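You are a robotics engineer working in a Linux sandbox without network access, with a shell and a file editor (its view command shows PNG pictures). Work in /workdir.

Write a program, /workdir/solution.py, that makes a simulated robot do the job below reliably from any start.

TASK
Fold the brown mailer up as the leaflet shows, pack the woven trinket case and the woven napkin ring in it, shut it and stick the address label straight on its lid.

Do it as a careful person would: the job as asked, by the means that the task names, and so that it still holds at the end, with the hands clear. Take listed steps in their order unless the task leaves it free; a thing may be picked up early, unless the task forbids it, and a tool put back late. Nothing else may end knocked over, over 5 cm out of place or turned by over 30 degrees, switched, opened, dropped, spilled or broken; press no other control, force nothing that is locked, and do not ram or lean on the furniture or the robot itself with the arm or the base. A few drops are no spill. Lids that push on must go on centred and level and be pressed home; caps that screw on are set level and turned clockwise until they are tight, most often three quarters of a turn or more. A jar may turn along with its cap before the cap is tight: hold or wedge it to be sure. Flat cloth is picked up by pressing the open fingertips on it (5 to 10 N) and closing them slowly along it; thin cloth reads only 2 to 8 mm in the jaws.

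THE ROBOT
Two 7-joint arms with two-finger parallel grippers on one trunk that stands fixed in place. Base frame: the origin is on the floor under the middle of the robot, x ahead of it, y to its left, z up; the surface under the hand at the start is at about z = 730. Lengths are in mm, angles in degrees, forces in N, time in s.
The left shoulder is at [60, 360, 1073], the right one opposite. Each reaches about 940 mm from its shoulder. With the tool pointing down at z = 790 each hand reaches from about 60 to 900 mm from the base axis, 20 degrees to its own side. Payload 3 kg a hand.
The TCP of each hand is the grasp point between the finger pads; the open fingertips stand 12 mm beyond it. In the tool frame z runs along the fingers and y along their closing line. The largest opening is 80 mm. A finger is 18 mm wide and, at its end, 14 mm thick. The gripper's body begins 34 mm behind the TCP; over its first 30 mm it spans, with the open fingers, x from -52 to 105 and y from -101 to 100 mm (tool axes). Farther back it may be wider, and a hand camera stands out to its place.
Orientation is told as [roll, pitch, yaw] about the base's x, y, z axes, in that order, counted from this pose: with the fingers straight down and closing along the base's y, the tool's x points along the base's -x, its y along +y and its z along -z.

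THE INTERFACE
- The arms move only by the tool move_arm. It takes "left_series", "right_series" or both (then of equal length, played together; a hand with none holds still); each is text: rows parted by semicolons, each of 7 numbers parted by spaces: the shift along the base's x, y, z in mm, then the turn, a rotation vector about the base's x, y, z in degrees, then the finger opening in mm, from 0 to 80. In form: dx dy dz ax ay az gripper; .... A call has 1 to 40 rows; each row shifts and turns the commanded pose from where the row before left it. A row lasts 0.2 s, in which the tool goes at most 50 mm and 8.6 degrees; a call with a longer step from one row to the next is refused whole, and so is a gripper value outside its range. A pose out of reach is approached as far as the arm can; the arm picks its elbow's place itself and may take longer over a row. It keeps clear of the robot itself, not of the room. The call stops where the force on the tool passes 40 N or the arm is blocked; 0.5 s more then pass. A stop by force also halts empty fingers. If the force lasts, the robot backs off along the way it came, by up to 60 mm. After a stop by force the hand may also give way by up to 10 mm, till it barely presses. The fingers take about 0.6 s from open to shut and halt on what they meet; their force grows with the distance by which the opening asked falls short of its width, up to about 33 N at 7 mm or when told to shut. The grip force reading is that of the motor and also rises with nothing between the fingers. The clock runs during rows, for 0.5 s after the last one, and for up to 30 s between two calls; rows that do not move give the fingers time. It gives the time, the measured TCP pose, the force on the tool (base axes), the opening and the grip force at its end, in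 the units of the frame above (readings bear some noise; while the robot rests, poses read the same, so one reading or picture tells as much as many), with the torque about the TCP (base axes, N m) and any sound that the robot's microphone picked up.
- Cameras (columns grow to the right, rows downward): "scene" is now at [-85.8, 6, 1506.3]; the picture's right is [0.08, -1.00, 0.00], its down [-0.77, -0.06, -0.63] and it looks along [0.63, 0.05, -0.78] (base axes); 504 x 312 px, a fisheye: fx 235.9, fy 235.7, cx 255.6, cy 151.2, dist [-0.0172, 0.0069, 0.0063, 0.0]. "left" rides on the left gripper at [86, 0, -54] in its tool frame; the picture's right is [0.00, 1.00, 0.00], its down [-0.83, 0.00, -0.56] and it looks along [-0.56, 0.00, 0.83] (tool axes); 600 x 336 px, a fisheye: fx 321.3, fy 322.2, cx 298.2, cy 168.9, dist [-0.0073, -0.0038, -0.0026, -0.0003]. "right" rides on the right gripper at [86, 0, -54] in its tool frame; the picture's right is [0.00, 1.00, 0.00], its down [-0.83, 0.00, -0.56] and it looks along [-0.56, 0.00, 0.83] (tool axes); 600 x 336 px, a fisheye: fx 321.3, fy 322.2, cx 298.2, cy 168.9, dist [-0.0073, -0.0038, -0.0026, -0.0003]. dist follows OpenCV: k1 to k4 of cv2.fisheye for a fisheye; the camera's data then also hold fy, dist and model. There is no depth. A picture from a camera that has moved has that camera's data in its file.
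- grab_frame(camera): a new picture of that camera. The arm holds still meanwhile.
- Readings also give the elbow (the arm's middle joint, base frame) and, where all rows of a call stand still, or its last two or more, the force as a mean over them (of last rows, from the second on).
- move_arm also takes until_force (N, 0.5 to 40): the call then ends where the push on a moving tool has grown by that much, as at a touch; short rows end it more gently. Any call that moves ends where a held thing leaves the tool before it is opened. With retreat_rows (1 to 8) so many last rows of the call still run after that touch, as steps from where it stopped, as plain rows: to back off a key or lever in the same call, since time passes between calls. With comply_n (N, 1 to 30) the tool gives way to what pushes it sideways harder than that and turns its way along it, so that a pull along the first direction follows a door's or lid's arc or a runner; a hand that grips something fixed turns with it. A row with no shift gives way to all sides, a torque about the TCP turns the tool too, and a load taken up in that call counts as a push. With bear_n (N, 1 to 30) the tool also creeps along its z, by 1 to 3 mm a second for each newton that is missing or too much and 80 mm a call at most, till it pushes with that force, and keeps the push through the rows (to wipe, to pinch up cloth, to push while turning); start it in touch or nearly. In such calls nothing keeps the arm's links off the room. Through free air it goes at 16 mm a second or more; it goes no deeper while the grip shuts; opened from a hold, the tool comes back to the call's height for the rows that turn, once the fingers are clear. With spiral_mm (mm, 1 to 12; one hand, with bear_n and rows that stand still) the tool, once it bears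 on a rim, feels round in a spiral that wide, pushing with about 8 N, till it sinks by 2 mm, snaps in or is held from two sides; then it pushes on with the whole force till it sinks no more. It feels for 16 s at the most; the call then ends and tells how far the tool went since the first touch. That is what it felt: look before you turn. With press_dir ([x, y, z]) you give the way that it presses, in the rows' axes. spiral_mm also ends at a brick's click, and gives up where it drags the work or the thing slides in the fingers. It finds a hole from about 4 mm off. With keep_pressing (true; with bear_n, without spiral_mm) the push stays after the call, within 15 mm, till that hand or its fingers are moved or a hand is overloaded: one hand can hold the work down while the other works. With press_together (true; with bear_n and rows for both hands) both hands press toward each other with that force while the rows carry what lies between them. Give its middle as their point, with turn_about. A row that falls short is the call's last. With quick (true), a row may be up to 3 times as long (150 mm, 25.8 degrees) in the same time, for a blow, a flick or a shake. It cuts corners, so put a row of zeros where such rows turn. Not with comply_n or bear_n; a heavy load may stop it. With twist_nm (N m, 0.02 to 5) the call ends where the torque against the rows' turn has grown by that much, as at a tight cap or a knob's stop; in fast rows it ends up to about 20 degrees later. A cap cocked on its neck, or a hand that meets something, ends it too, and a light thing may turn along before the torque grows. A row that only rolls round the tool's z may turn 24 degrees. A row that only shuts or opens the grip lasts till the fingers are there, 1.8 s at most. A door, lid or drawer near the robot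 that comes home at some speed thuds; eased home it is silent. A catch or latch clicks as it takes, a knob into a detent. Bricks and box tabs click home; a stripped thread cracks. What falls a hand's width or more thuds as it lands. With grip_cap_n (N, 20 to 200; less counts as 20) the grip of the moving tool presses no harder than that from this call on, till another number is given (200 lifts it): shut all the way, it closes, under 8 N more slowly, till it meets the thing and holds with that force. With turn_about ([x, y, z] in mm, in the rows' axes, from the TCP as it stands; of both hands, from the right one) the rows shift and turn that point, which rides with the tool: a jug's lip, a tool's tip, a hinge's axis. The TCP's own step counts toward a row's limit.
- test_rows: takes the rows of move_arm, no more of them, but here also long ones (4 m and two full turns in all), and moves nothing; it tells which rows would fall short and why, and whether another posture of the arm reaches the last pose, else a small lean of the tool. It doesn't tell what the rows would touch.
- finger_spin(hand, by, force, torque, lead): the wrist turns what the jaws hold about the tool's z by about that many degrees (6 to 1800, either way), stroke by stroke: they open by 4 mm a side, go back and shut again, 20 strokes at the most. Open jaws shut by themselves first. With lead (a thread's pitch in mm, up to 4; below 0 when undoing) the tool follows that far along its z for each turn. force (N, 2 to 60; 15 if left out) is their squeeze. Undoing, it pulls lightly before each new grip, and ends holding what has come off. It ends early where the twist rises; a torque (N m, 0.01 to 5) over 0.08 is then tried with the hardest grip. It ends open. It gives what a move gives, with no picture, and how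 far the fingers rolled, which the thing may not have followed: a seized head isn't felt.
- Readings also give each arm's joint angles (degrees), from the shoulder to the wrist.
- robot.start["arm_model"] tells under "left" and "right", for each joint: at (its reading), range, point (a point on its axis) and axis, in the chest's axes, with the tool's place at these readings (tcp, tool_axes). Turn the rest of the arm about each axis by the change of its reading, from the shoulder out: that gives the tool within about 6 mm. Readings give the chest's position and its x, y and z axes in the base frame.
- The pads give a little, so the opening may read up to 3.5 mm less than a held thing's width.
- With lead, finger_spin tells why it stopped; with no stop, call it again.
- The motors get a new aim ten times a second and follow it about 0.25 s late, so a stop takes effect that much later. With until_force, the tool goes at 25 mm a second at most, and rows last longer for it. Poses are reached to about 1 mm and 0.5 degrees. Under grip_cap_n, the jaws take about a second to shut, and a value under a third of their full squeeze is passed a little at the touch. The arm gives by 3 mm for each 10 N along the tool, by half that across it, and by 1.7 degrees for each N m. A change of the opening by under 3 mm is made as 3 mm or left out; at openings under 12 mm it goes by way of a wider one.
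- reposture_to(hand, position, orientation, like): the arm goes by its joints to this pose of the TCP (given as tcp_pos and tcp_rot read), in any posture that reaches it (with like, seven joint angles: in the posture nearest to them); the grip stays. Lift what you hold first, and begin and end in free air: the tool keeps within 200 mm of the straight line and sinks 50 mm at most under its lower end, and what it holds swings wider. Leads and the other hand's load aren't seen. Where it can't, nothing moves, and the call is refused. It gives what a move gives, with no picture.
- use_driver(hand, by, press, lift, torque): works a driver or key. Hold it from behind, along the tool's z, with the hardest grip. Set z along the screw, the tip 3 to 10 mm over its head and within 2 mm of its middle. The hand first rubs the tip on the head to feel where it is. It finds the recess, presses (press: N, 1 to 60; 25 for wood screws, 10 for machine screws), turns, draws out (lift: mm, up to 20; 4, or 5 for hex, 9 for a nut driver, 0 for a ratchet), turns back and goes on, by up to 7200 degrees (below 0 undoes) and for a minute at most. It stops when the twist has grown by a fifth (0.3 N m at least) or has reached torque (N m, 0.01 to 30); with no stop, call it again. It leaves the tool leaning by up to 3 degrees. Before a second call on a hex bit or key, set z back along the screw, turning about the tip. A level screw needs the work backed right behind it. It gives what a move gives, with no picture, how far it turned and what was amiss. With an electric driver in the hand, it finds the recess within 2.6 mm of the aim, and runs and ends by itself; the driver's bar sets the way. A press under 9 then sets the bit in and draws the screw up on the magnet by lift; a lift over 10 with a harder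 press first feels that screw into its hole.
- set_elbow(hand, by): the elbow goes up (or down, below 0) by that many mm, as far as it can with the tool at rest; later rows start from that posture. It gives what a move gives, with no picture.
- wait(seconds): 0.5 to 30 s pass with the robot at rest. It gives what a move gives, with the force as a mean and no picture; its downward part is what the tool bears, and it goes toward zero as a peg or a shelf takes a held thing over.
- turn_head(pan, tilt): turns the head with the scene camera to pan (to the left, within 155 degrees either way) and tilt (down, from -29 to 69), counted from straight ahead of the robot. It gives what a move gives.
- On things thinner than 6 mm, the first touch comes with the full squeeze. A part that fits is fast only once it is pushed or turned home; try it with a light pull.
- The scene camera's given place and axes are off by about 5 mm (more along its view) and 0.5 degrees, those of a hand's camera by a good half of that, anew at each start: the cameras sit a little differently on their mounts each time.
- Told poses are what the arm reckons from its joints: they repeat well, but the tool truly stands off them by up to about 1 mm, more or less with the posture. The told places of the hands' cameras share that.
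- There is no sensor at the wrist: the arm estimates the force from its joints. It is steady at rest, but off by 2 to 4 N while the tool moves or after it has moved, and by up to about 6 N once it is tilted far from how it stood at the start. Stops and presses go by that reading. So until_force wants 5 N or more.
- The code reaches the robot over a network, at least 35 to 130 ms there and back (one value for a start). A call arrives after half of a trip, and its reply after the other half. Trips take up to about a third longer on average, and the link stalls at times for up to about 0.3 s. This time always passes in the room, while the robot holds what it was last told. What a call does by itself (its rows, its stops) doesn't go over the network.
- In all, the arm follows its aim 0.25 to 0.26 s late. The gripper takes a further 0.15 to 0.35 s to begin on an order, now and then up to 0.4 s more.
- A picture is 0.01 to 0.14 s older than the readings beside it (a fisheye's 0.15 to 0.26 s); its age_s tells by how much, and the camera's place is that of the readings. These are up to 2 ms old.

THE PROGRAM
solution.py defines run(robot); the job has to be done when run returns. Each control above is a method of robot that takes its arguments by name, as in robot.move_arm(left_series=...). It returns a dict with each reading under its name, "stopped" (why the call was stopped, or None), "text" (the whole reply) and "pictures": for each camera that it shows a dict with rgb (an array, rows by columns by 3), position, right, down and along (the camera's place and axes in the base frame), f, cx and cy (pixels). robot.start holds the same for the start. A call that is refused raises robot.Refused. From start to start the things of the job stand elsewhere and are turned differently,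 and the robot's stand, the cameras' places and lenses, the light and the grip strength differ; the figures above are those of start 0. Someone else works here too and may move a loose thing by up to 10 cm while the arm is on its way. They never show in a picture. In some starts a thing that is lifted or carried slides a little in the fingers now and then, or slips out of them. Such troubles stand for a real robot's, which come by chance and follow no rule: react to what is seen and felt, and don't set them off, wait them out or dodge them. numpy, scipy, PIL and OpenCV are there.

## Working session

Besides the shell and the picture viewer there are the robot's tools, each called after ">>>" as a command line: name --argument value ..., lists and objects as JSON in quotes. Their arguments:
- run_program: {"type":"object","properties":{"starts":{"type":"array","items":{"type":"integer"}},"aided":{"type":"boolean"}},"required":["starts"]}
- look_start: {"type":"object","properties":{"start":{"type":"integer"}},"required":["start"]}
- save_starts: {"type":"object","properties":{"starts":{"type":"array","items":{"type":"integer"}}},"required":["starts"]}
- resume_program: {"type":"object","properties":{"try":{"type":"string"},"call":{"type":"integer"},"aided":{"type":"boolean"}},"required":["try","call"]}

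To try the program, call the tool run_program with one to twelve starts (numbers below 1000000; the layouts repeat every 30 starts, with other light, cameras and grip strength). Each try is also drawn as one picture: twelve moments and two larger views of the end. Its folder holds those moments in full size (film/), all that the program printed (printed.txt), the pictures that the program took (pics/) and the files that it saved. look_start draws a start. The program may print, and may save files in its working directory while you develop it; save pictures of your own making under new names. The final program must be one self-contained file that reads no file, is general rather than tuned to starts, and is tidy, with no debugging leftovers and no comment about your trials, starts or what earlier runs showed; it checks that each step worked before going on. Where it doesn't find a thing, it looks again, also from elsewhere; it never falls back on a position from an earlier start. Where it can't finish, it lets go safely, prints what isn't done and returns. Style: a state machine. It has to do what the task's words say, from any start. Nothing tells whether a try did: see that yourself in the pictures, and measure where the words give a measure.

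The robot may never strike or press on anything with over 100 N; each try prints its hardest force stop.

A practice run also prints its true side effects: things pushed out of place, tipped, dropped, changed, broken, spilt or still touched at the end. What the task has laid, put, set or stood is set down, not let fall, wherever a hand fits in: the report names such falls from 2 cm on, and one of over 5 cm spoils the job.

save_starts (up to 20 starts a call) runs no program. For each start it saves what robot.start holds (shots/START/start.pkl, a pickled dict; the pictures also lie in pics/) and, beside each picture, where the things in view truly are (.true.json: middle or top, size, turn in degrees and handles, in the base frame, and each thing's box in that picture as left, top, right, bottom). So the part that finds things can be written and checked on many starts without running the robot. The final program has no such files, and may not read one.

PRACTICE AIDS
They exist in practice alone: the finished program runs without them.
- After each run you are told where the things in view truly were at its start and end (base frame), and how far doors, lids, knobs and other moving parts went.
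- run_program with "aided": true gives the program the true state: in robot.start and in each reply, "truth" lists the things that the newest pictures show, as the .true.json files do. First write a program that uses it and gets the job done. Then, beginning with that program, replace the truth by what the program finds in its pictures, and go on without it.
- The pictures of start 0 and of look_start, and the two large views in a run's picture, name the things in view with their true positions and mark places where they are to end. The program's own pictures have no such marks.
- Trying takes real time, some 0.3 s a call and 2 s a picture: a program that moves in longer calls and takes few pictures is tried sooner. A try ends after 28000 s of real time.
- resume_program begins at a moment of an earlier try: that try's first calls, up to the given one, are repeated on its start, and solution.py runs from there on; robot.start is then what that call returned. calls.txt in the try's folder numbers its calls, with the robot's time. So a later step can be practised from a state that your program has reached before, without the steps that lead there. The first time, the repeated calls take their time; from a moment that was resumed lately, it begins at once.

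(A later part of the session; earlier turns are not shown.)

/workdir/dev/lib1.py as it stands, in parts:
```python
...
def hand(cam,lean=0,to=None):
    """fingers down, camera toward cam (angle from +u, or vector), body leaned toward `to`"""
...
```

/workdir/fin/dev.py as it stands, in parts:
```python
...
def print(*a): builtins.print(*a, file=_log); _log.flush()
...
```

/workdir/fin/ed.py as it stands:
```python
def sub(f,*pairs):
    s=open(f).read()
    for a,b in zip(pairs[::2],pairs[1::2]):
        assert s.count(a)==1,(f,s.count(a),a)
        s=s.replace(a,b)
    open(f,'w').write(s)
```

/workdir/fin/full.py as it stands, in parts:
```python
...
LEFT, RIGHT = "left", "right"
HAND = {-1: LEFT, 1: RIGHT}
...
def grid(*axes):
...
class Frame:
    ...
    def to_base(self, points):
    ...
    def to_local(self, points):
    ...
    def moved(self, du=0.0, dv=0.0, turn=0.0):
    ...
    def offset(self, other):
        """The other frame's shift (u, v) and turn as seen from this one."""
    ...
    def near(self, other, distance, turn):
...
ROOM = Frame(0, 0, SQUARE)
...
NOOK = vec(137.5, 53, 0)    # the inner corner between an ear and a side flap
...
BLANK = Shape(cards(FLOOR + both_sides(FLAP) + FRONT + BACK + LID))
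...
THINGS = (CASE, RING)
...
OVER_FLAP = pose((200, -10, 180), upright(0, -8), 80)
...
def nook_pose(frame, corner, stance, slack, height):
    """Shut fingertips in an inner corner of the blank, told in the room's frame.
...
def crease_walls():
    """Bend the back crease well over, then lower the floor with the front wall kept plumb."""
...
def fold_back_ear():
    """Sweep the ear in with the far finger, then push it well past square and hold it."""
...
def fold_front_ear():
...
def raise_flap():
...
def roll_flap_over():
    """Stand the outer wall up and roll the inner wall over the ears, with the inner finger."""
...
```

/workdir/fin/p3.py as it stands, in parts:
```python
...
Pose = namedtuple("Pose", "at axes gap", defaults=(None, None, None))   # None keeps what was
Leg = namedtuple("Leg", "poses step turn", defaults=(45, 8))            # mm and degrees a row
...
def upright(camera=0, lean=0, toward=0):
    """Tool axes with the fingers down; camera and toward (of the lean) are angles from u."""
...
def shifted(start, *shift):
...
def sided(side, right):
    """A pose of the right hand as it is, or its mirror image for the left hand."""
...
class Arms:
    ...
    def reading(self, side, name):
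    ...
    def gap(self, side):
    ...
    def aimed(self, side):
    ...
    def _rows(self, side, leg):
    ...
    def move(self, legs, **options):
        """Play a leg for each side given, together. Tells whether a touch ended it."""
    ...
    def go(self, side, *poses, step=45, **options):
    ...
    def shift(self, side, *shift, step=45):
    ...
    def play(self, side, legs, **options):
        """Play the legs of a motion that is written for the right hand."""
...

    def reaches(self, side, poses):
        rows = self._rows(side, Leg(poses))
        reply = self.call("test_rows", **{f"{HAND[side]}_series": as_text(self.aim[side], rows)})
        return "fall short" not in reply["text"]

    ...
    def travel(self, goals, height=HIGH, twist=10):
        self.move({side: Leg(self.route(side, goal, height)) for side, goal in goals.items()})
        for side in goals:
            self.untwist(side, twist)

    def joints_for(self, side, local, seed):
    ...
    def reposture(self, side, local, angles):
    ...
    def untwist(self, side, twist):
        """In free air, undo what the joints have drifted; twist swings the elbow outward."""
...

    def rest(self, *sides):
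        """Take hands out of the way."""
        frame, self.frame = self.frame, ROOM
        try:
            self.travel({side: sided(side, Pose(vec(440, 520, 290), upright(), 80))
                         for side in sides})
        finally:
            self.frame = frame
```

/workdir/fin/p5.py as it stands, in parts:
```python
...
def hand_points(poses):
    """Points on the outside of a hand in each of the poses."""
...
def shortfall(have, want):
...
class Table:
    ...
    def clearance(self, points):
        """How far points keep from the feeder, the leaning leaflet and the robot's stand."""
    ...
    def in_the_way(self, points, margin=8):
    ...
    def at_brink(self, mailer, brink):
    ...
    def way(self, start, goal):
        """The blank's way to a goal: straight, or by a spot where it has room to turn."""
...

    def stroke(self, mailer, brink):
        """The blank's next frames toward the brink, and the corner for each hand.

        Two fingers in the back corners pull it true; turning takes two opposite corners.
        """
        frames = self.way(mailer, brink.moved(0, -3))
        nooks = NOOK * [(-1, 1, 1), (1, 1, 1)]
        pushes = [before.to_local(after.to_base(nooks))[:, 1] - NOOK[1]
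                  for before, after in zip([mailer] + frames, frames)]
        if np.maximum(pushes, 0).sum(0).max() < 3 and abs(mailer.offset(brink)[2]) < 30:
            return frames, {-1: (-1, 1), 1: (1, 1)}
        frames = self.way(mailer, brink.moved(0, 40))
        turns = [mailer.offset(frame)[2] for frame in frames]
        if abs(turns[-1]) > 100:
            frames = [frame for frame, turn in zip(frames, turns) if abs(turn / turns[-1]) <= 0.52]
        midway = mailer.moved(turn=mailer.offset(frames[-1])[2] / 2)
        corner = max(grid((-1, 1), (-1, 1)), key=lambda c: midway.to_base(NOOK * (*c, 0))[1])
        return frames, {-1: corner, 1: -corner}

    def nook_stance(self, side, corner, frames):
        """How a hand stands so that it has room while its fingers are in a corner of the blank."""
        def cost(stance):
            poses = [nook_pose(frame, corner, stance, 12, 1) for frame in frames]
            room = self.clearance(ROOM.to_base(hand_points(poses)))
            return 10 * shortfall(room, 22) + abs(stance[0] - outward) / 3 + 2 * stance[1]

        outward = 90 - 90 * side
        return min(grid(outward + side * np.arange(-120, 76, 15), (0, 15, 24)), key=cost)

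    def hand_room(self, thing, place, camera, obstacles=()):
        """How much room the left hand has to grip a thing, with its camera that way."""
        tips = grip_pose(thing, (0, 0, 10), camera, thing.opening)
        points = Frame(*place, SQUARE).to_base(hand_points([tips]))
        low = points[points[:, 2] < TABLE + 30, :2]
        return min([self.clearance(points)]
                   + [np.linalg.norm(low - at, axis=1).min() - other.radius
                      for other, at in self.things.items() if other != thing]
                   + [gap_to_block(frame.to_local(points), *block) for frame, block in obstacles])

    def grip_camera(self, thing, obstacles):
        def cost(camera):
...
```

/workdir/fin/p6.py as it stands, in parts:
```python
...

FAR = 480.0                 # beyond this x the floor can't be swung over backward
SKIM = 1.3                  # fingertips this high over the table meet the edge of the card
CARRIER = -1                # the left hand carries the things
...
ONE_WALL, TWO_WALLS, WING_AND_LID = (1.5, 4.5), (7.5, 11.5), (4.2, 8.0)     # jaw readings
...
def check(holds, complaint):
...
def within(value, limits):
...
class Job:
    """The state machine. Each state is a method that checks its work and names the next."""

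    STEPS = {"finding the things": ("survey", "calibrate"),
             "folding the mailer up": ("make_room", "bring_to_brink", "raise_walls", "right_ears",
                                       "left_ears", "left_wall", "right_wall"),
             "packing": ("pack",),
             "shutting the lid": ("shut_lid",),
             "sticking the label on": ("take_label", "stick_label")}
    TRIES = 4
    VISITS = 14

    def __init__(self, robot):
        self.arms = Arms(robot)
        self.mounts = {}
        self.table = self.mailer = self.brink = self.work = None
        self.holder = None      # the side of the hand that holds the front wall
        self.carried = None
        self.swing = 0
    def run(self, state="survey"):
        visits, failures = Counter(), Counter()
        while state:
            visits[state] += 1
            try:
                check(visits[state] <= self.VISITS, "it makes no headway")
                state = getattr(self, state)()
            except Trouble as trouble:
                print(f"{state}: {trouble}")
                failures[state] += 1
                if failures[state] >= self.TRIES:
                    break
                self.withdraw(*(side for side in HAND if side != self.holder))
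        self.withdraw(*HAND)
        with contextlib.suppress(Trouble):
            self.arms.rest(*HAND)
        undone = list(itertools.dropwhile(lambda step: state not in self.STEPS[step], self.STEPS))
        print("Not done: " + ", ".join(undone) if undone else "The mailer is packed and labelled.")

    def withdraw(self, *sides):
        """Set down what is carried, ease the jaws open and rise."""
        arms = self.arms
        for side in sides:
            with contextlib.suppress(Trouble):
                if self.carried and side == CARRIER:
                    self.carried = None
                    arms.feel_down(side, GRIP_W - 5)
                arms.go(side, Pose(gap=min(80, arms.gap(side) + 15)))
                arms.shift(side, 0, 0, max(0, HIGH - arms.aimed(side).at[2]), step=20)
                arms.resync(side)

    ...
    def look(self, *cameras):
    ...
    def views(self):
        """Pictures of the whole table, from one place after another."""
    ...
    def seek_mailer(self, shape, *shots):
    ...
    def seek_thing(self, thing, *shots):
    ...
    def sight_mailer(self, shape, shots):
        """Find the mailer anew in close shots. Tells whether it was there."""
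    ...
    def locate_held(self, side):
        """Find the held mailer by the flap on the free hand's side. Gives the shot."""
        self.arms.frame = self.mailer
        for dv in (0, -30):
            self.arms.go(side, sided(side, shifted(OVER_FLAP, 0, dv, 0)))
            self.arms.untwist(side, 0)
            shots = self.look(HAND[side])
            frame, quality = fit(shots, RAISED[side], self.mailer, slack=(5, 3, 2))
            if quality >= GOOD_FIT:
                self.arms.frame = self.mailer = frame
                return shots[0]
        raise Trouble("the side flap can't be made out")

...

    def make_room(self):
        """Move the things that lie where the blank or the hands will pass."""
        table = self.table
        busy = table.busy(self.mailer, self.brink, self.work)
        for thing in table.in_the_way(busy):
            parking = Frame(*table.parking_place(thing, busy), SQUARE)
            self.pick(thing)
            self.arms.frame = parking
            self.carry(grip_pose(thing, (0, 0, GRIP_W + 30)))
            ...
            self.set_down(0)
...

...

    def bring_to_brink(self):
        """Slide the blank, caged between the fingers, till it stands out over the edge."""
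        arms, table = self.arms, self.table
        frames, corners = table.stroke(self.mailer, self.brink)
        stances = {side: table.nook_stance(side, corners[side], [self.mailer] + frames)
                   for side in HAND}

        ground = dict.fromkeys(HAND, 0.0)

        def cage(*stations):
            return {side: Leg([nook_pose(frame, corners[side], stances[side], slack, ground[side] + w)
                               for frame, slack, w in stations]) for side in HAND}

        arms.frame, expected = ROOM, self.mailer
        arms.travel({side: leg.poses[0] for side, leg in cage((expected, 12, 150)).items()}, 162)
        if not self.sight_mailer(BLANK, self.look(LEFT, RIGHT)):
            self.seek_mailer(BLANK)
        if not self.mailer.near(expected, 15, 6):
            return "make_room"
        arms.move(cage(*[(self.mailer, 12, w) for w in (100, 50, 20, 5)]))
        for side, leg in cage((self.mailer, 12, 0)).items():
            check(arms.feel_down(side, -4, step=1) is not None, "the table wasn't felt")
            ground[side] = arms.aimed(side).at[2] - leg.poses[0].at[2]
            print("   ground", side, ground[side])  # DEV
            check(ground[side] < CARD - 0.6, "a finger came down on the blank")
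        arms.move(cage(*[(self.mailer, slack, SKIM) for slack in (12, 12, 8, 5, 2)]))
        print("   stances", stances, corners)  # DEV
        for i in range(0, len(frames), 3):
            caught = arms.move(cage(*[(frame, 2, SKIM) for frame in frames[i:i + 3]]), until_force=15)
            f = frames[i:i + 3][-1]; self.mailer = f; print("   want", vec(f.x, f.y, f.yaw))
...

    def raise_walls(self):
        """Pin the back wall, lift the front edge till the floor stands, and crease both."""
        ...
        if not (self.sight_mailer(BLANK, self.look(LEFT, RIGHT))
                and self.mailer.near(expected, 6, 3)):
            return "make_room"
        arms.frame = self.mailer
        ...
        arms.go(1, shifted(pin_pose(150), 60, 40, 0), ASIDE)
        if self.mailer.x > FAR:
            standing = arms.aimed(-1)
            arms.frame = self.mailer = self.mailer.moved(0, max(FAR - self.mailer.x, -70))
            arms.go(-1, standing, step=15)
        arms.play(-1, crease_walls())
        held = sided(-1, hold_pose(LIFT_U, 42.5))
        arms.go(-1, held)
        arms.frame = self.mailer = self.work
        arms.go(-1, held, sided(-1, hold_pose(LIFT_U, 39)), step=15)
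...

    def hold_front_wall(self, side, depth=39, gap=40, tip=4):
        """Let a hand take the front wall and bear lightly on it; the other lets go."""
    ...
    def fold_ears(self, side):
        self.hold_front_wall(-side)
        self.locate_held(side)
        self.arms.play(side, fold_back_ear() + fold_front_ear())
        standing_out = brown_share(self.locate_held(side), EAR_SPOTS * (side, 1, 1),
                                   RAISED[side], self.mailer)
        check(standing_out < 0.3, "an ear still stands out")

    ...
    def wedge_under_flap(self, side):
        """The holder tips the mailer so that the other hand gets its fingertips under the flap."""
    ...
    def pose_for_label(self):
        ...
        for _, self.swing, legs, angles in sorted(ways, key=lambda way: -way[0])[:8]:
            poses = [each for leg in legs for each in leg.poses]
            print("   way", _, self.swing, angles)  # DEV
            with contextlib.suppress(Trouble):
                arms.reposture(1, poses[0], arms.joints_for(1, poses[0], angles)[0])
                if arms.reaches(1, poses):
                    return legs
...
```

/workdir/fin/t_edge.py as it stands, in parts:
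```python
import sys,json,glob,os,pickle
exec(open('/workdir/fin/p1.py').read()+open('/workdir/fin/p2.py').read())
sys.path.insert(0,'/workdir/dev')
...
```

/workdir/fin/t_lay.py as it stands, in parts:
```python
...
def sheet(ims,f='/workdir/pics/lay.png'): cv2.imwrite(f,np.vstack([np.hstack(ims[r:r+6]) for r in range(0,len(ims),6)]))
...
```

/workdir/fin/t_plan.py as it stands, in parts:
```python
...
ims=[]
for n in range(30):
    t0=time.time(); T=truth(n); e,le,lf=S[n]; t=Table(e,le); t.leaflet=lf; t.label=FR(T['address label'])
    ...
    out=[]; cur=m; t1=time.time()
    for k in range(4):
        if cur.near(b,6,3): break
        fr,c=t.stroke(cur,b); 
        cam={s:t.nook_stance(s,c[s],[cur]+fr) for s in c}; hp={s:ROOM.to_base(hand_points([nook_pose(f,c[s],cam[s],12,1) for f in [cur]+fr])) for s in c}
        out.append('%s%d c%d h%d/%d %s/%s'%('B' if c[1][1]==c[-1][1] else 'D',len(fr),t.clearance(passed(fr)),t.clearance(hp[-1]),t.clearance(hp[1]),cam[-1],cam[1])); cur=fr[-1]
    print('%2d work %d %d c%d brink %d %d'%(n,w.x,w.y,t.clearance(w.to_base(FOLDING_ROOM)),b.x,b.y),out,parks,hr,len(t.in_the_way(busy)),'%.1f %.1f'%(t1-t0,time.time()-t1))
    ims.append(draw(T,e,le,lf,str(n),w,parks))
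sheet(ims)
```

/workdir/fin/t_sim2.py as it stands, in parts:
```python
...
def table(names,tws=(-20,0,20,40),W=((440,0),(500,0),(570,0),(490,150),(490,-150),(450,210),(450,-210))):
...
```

```bash
cd /workdir/fin; cp -r ../fin /tmp/fin_065; python3 - <<'E'
from ed import sub
s=open('p6.py').read()
a=s.index('    def bring_to_brink(self):'); b=s.index('    def raise_walls(self):')
s=s[:a]+'''    def bring_to_brink(self):
        """Slide the blank, caged between the fingers, till it stands out over the edge."""
        arms = self.arms
        frames, holds = self.table.stroke(self.mailer, self.brink)
        print("   holds", holds, len(frames))  # DEV

        def cage(*stations, step=45):
            return {side: Leg([nook_pose(frame, *holds[side], slack, height)
                               for frame, slack, height in stations], step) for side in HAND}

        arms.frame, expected = ROOM, self.mailer
        arms.travel({side: leg.poses[0] for side, leg in cage((expected, 12, 150)).items()}, 162)
        if not (self.sight_mailer(BLANK, self.look(LEFT, RIGHT))
                and self.mailer.near(expected, 15, 6)):
            return "find_blank"
        arms.move(cage(*[(self.mailer, 12, w) for w in (100, 50, 20, 9)]))
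        caught = (arms.move(cage((self.mailer, 12, 3), (self.mailer, 12, SKIM), step=2), until_force=9)
                  or arms.move(cage(*[(self.mailer, slack, SKIM) for slack in (8, 4)],
                                    *[(frame, 1.5, SKIM) for frame in [self.mailer] + frames]),
                               until_force=15))
        check(not caught, "a finger met something")
        self.mailer = frames[-1]
        arms.move(cage((self.mailer, 8, 3), (self.mailer, 10, 30), (self.mailer, 10, 150)))
        if not (self.sight_mailer(BLANK, self.look(LEFT, RIGHT))
                and self.mailer.near(frames[-1], 15, 8)):
            return "find_blank"
        return "raise_walls" if self.table.at_brink(self.mailer, self.brink) else "bring_to_brink"

'''+s[b:]
open('p6.py','w').write(s)
sub('p6.py','''    def make_room(self):''','''    def find_blank(self):
        """See anew where the blank and the things about it are."""
        scene = next(self.views())
        self.seek_mailer(BLANK, scene)
        for thing in THINGS:
            self.seek_thing(thing, scene)
        return "make_room"

    def make_room(self):''',
'''("make_room", "bring_to_brink", "raise_walls", "right_ears",
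                                       "left_ears", "left_wall", "right_wall"),''','''("find_blank", "make_room", "bring_to_brink", "raise_walls",
                                       "right_ears", "left_ears", "left_wall", "right_wall"),''',
'''    TRIES = 4
''','''    AFTER_TROUBLE = {"bring_to_brink": "find_blank", "raise_walls": "find_blank"}
    TRIES = 4
''',
'''                self.withdraw(*(side for side in HAND if side != self.holder))
''','''                self.withdraw(*(side for side in HAND if side != self.holder))
                state = self.AFTER_TROUBLE.get(state, state)
''',
'''                arms.go(side, Pose(gap=min(80, arms.gap(side) + 15)))
''','''                if arms.gap(side) > 1:
                    arms.go(side, Pose(gap=min(80, arms.gap(side) + 15)))
''',
'''                and self.mailer.near(expected, 6, 3)):
            return "make_room"''','''                and self.mailer.near(expected, 6, 3)):
            return "find_blank"''',
'''        if self.mailer.x > FAR:
            standing = arms.aimed(-1)
            arms.frame = self.mailer = self.mailer.moved(0, max(FAR - self.mailer.x, -70))
            arms.go(-1, standing, step=15)
''','''        standing = arms.aimed(-1)
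        for _ in range(4):
            if self.mailer.x < FAR or arms.reaches(-1, crease_walls()):
                break
            arms.frame = self.mailer = self.mailer.moved(0, -35)
            arms.go(-1, standing, step=15)
''',
'''FAR = 480.0                 # beyond this x the floor can't be swung over backward
SKIM = 1.3  ''','''FAR = 430.0                 # beyond this x the arm may not reach to swing the floor over
SKIM = 1.4  ''',
'''        self.hold_front_wall(-side)
        self.locate_held(side)
        self.arms.play(side, fold_back_ear() + fold_front_ear())
        standing_out''','''        """The holder bears hard meanwhile, or the mailer would turn in its jaws."""
        arms = self.arms
        self.hold_front_wall(-side)
        self.locate_held(side)
        *folding, leaving = fold_back_ear()
        arms.limber(side, fold_back_ear() + fold_front_ear())
        arms.shift(-side, 0, 0, -3.5)
        try:
            arms.play(side, folding)
            stayed = within(arms.gap(-side), ONE_WALL)
            print("   holder", arms.gap(-side), arms.reading(-side, "wrist_force"), arms.reading(-side, "torque"))  # DEV
            arms.play(side, [leaving, *fold_front_ear()])
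        finally:
            arms.shift(-side, 0, 0, 3.5)
        check(stayed, "the mailer gave way")
        standing_out''',
'''            self.arms.go(side, sided(side, shifted(OVER_FLAP, 0, dv, 0)))
            self.arms.untwist(side, 0)
''','''            self.arms.go(side, sided(side, shifted(OVER_FLAP, 0, dv, 0)))
''',
'''        self.locate_held(side)
        self.wedge_under_flap(side)
''','''        self.locate_held(side)
        self.arms.limber(side, raise_flap() + roll_flap_over())
        self.wedge_under_flap(side)
''',
'''            poses = [each for leg in legs for each in leg.poses]
            print("   way", _, self.swing, angles)  # DEV
            with contextlib.suppress(Trouble):
                arms.reposture(1, poses[0], arms.joints_for(1, poses[0], angles)[0])
                if arms.reaches(1, poses):''','''            first = legs[0].poses[0]
            print("   way", _, self.swing, angles)  # DEV
            with contextlib.suppress(Trouble):
                arms.reposture(1, first, arms.joints_for(1, first, angles)[0])
                if arms.reaches(1, legs):''')
sub('p3.py','''    def reaches(self, side, poses):
        rows = self._rows(side, Leg(poses))
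''','''    def reaches(self, side, legs):
        """Whether the arm could play a motion from where it stands."""
        rows = self._rows(side, Leg([sided(side, right) for leg in legs for right in leg.poses]))
        rows = rows[::-math.ceil(len(rows) / 40)][::-1]
''',
'''        self.move({side: Leg(self.route(side, goal, height)) for side, goal in goals.items()})
        for side in goals:
''','''        """Take hands to their goals; two that move together swing apart on the way."""
        routes = {side: self.route(side, goal, height) for side, goal in goals.items()}
        bow = 0 if len(routes) < 2 else (420 - routes[1][1].at[0] + routes[-1][1].at[0]) / 2
        if bow > 60:
            self.move({side: Leg([route.pop(0), shifted(route.pop(0), side * bow, 0, 0)])
                       for side, route in routes.items()})
        self.move({side: Leg(route) for side, route in routes.items()})
        for side in goals:
''',
'''    def rest(self, *sides):''','''    def limber(self, side, legs):
        """In free air, swing the elbow to where the arm can play a motion."""
        for twist in (0, -20, 20, -35, 0):
            self.untwist(side, twist)
            if self.reaches(side, legs):
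                break

    def rest(self, *sides):''')
s=open('p5.py').read()
a=s.index('    def stroke(self'); b=s.index('    def hand_room(self')
s=s[:a]+'''    def stroke(self, mailer, brink):
        """The blank's next frames toward the brink, and a corner and a stance for each hand.

        Two fingers in the back corners pull it true; turning takes two opposite corners.
        """
        frames = self.way(mailer, brink.moved(0, -3))
        nooks = NOOK * [(-1, 1, 1), (1, 1, 1)]
        pushes = [before.to_local(after.to_base(nooks))[:, 1] - NOOK[1]
                  for before, after in zip([mailer] + frames, frames)]
        if np.maximum(pushes, 0).sum(0).max() < 3 and abs(mailer.offset(brink)[2]) < 30:
            cost, holds = self.nook_holds([mailer] + frames, (-1, 1), (1, 1))
            if cost < 300 or mailer.near(brink, 60, 10):
                return frames, holds
        frames = self.way(mailer, brink.moved(0, 40))
        turn = abs(mailer.offset(brink)[2])
        most = 1 + turn / max(1, math.ceil(turn / 48))
        frames = [frame for frame in frames if abs(mailer.offset(frame)[2]) <= most]
        plans = [self.nook_holds([mailer] + frames, corner, -corner)
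                 for corner in grid((-1, 1), (-1, 1))]
        return frames, min(plans, key=lambda plan: plan[0])[1]

    def nook_holds(self, frames, left, right):
        """What it costs to have the hands in two corners, and how they best stand there."""
        frames = frames[:-1:3] + frames[-1:]
        apart = min((frame.to_base(NOOK * (*left, 0)) - frame.to_base(NOOK * (*right, 0)))[1]
                    for frame in frames)
        total, holds = 4 * shortfall(apart, 60), {}
        for side, corner in zip((-1, 1), (left, right)):
            outward = 90 - 90 * side
            stances = grid(outward + side * np.arange(-120, 76, 15), (0, 15, 24))
            costs = [self.stance_cost(frames, corner, stance, left[1] != right[1])
                     + abs(stance[0] - outward) / 3 for stance in stances]
            total, holds[side] = total + min(costs), (corner, stances[np.argmin(costs)])
        return total, holds

    def stance_cost(self, frames, corner, stance, turning):
        """A hand needs room; in turning, fingers that lie across the corner slip off its ear."""
        poses = [nook_pose(frame, corner, stance, 12, 1) for frame in frames]
        room = self.clearance(ROOM.to_base(hand_points(poses)))
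        closing = [ROOM.axes @ poses[0].axes[:, 1] @ frame.axes for frame in frames]
        across = max(-u * v * corner[0] * corner[1] for u, v, _ in closing) if turning else 0
        return 10 * shortfall(room, 22) + 500 * shortfall(0.25, across) + 2 * stance[1]

'''+s[b:]
open('p5.py','w').write(s)
sub('t_plan.py','for k in range(4):','for k in range(7):',"fr,c=t.stroke(cur,b); ","fr,H=t.stroke(cur,b); c={s:H[s][0] for s in H}",
"cam={s:t.nook_stance(s,c[s],[cur]+fr) for s in c};","cam={s:H[s][1] for s in c}; ac=max(max(-u*v*c[s][0]*c[s][1] for u,v,_ in [ROOM.axes@upright(cam[s][0])[:,1]@f.axes for f in [cur]+fr]) for s in c);",
"out.append('%s%d c%d h%d/%d %s/%s'%(","out.append('%s%d c%d h%d/%d %s/%s a%.2f'%(","cam[-1],cam[1])); cur","cam[-1].astype(int),cam[1].astype(int),ac*(c[1][1]!=c[-1][1]))); cur",
",out,parks,hr,len(t.in_the_way(busy)),",",*out,")
E
timeout 550 python3 t_plan.py 2>&1 | cut -c1-290
```

```text
import 0.0 23608 265
 0 work 462 0 c31 brink 421 -30 D5 c20 h134/71 [180   0]/[0 0] a0.10 B4 c20 h134/34 [180   0]/[-60   0] a0.00 0.8 0.4
 1 work 447 60 c21 brink 421 30 D10 c23 h68/27 [150   0]/[-30  15] a0.24 D11 c13 h25/27 [225   0]/[45  0] a0.01 D11 c32 h95/23 [150   0]/[-45   0] a0.25 D11 c44 h41/43 [180   0]/[0 0] a0.00 B4 c63 h144/54 [180   0]/[0 0] a0.00 1.3 1.9
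 2 work 495 210 c31 brink 320 15 D10 c23 h26/27 [180   0]/[ 0 24] a0.00 B4 c33 h120/26 [180   0]/[-120    0] a0.00 1.2 0.4
 3 work 510 135 c21 brink 320 -30 B5 c33 h111/19 [180   0]/[-15   0] a0.00 1.2 0.1
 4 work 495 30 c30 brink 327 -60 B7 c32 h107/47 [180   0]/[0 0] a0.00 1.1 0.1
 5 work 497 150 c32 brink 411 30 B7 c38 h78/37 [180   0]/[15  0] a0.00 1.4 0.2
 6 work 501 105 c24 brink 415 45 B9 c-1 h56/30 [180   0]/[-30   0] a0.00 1.2 0.2
 7 work 499 105 c27 brink 473 -15 D4 c26 h116/89 [180   0]/[0 0] a0.05 B4 c34 h116/24 [180   0]/[-90   0] a0.00 0.9 0.3
 8 work 495 135 c25 brink 369 30 D8 c30 h52/27 [180   0]/[0 0] a0.00 B4 c60 h141/40 [180   0]/[0 0] a0.00 1.0 0.4
 9 work 493 165 c24 brink 407 45 B7 c29 h167/29 [180   0]/[-30   0] a0.00 0.9 0.1
10 work 495 150 c32 brink 320 -45 B7 c32 h103/16 [180   0]/[15 24] a0.00 1.0 0.1
11 work 503 165 c29 brink 417 -15 B7 c-1 h98/19 [180   0]/[-15  24] a0.00 0.9 0.1
12 work 506 150 c25 brink 405 60 D8 c30 h31/47 [195   0]/[15  0] a0.03 D9 c35 h100/83 [225   0]/[45  0] a0.14 D9 c56 h88/27 [180   0]/[0 0] a0.00 B4 c85 h167/48 [180   0]/[0 0] a0.00 1.2 1.1
13 work 447 15 c20 brink 421 30 D17 c11 h53/6 [150   0]/[30 24] a0.50 D6 c10 h142/27 [225   0]/[-75   0] a0.06 D6 c5 h140/65 [195   0]/[15  0] a0.16 B4 c5 h144/31 [180   0]/[-75   0] a0.00 1.3 1.1
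14 work 495 165 c31 brink 377 -15 D5 c20 h144/27 [180   0]/[0 0] a0.00 B4 c40 h160/27 [180   0]/[ 0 24] a0.00 1.0 0.3
15 work 495 165 c23 brink 363 15 D15 c22 h108/19 [240   0]/[60 24] a0.05 D9 c40 h50/27 [195   0]/[15  0] a0.18 D9 c16 h27/14 [135   0]/[60 24] a0.30 D10 c19 h91/31 [210   0]/[30  0] a0.19 B4 c67 h154/27 [180   0]/[15  0] a0.00 1.9 1.7
16 work 443 -15 c18 brink 417 -15 B3 c36 h178/22 [180   0]/[0 0] a0.00 0.6 0.1
17 work 510 210 c22 brink 359 45 B7 c4 h46/23 [180   0]/[-120    0] a0.00 1.1 0.1
18 work 480 195 c20 brink 377 45 D11 c25 h73/27 [195   0]/[15  0] a0.19 D10 c16 h27/9 [135   0]/[60 24] a0.32 D10 c21 h79/27 [210   0]/[-90   0] a0.17 B4 c53 h154/27 [180   0]/[ 0 24] a0.00 1.1 1.2
19 work 495 105 c23 brink 373 -45 D7 c30 h105/27 [180   0]/[0 0] a0.00 B4 c58 h164/17 [180   0]/[0 0] a0.00 1.2 0.4
20 work 446 60 c26 brink 405 0 D7 c40 h74/37 [180   0]/[0 0] a0.00 B4 c60 h141/24 [180   0]/[0 0] a0.00 0.9 0.5
21 work 495 105 c32 brink 409 -60 D12 c21 h83/27 [240   0]/[ 0 24] a0.50 D9 c21 h36/27 [240   0]/[15  0] a0.17 D9 c33 h67/24 [135   0]/[ 0 24] a0.50 D10 c20 h27/27 [180   0]/[ 0 24] a0.00 B4 c31 h112/27 [180   0]/[ 0 24] a0.00 1.6 1.7
22 work 435 225 c23 brink 363 60 B6 c37 h163/21 [180   0]/[45 24] a0.00 1.0 0.1
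23 work 495 210 c20 brink 371 60 B8 c26 h171/27 [180   0]/[ 0 24] a0.00 1.1 0.1
24 work 577 45 c30 brink 551 -60 B5 c35 h159/27 [180   0]/[ 0 24] a0.00 0.3 0.1
25 work 435 120 c21 brink 320 60 B5 c29 h85/61 [180   0]/[0 0] a0.00 0.9 0.1
26 work 433 0 c40 brink 407 -60 B9 c12 h129/28 [180   0]/[30  0] a0.00 0.8 0.1
27 work 494 135 c20 brink 423 60 D8 c28 h24/67 [240   0]/[15  0] a0.04 D9 c35 h65/64 [225   0]/[45  0] a0.15 D9 c34 h53/37 [180   0]/[0 0] a0.00 B4 c50 h132/26 [180   0]/[0 0] a0.00 1.2 1.1
28 work 495 120 c29 brink 320 0 D11 c27 h23/28 [225   0]/[45  0] a0.03 D11 c48 h48/27 [180   0]/[0 0] a0.00 B4 c33 h120/31 [180   0]/[0 0] a0.00 1.1 0.9
29 work 495 210 c29 brink 320 30 B8 c33 h97/24 [180   0]/[60 24] a0.00 1.1 0.1
```

```bash
cd /workdir/fin; python3 - <<'E'
from ed import sub
sub('p5.py','''        frames = [frame for frame in frames if abs(mailer.offset(frame)[2]) <= most]
        plans = [self.nook_holds([mailer] + frames, corner, -corner)
                 for corner in grid((-1, 1), (-1, 1))]
        return frames, min(plans, key=lambda plan: plan[0])[1]
''','''        frames = [frame for frame in frames if abs(mailer.offset(frame)[2]) <= most]
        plans = []
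        for parts, corner in itertools.product((1, 2, 3), grid((-1, 1), (-1, 1))):
            part = frames[:math.ceil(len(frames) / parts)]
            cost, holds = self.nook_holds([mailer] + part, corner, -corner)
            plans.append((cost + 45 * parts, part, holds))
        return min(plans, key=lambda plan: plan[0])[1:]
''','500 * shortfall(0.25, across)','800 * shortfall(0.25, across)')
sub('t_plan.py','for n in range(30):','import sys\nfor n in map(int,sys.argv[1:]) if sys.argv[1:] else range(30):','for k in range(7):','for k in range(10):','sheet(ims)','len(ims)==30 and sheet(ims)')
E
timeout 550 python3 t_plan.py 1 2 12 13 15 18 21 27 28 2>&1 | cut -c1-390
```

```text
import 0.0 23608 265
 1 work 447 60 c21 brink 421 30 D10 c23 h68/27 [150   0]/[-30  15] a0.24 D11 c13 h25/27 [225   0]/[45  0] a0.01 D11 c32 h95/23 [150   0]/[-45   0] a0.25 D11 c44 h41/43 [180   0]/[0 0] a0.00 B4 c63 h144/54 [180   0]/[0 0] a0.00 1.0 2.9
 2 work 495 210 c31 brink 320 15 D10 c23 h26/27 [180   0]/[ 0 24] a0.00 B4 c33 h120/26 [180   0]/[-120    0] a0.00 1.1 0.7
12 work 506 150 c25 brink 405 60 D4 c56 h51/43 [165   0]/[-15   0] a0.02 D11 c30 h58/55 [210   0]/[30  0] a0.25 D11 c42 h76/27 [180   0]/[0 0] a0.00 B4 c85 h167/48 [180   0]/[0 0] a0.00 1.1 1.9
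13 work 447 15 c20 brink 421 30 D9 c24 h30/40 [240   0]/[0 0] a0.05 D10 c11 h76/7 [135   0]/[75 24] a0.10 D10 c5 h143/30 [210   0]/[30  0] a0.18 B4 c5 h144/31 [180   0]/[-75   0] a0.00 1.2 2.1
15 work 495 165 c23 brink 363 15 D8 c22 h27/29 [225   0]/[0 0] a-0.17 D8 c53 h88/34 [225   0]/[45  0] a0.17 D5 c51 h55/27 [195   0]/[15  0] a0.12 D4 c39 h27/27 [165   0]/[-15  24] a0.01 D9 c13 h27/10 [135   0]/[60 24] a0.24 D9 c19 h102/32 [210   0]/[30  0] a0.12 B4 c67 h154/27 [180   0]/[15  0] a0.00 1.7 3.9
18 work 480 195 c20 brink 377 45 D11 c25 h73/27 [195   0]/[15  0] a0.19 D10 c16 h27/9 [135   0]/[60 24] a0.32 D10 c21 h79/27 [210   0]/[-90   0] a0.17 B4 c53 h154/27 [180   0]/[ 0 24] a0.00 1.1 2.1
21 work 495 105 c32 brink 409 -60 D6 c37 h29/41 [225   0]/[0 0] a-0.08 D11 c21 h42/27 [225   0]/[45 24] a0.08 D6 c30 h37/23 [165   0]/[-60  15] a0.09 D4 c43 h69/27 [150   0]/[-30  24] a0.11 D6 c22 h27/23 [180   0]/[-30   0] a-0.11 D7 c20 h27/27 [180   0]/[ 0 24] a0.00 B4 c31 h112/27 [180   0]/[ 0 24] a0.00 1.3 4.1
27 work 494 135 c20 brink 423 60 D4 c28 h73/29 [180   0]/[-45   0] a0.25 D11 c31 h32/83 [225   0]/[45  0] a0.01 D11 c34 h41/32 [180   0]/[0 0] a0.00 B4 c50 h132/26 [180   0]/[0 0] a0.00 1.1 2.0
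28 work 495 120 c29 brink 320 0 D11 c27 h23/28 [225   0]/[45  0] a0.03 D11 c48 h48/27 [180   0]/[0 0] a0.00 B4 c33 h120/31 [180   0]/[0 0] a0.00 1.1 1.4
```

```bash
cd /workdir/fin; ./mk right_ears 1
```

```text
(no output)
```

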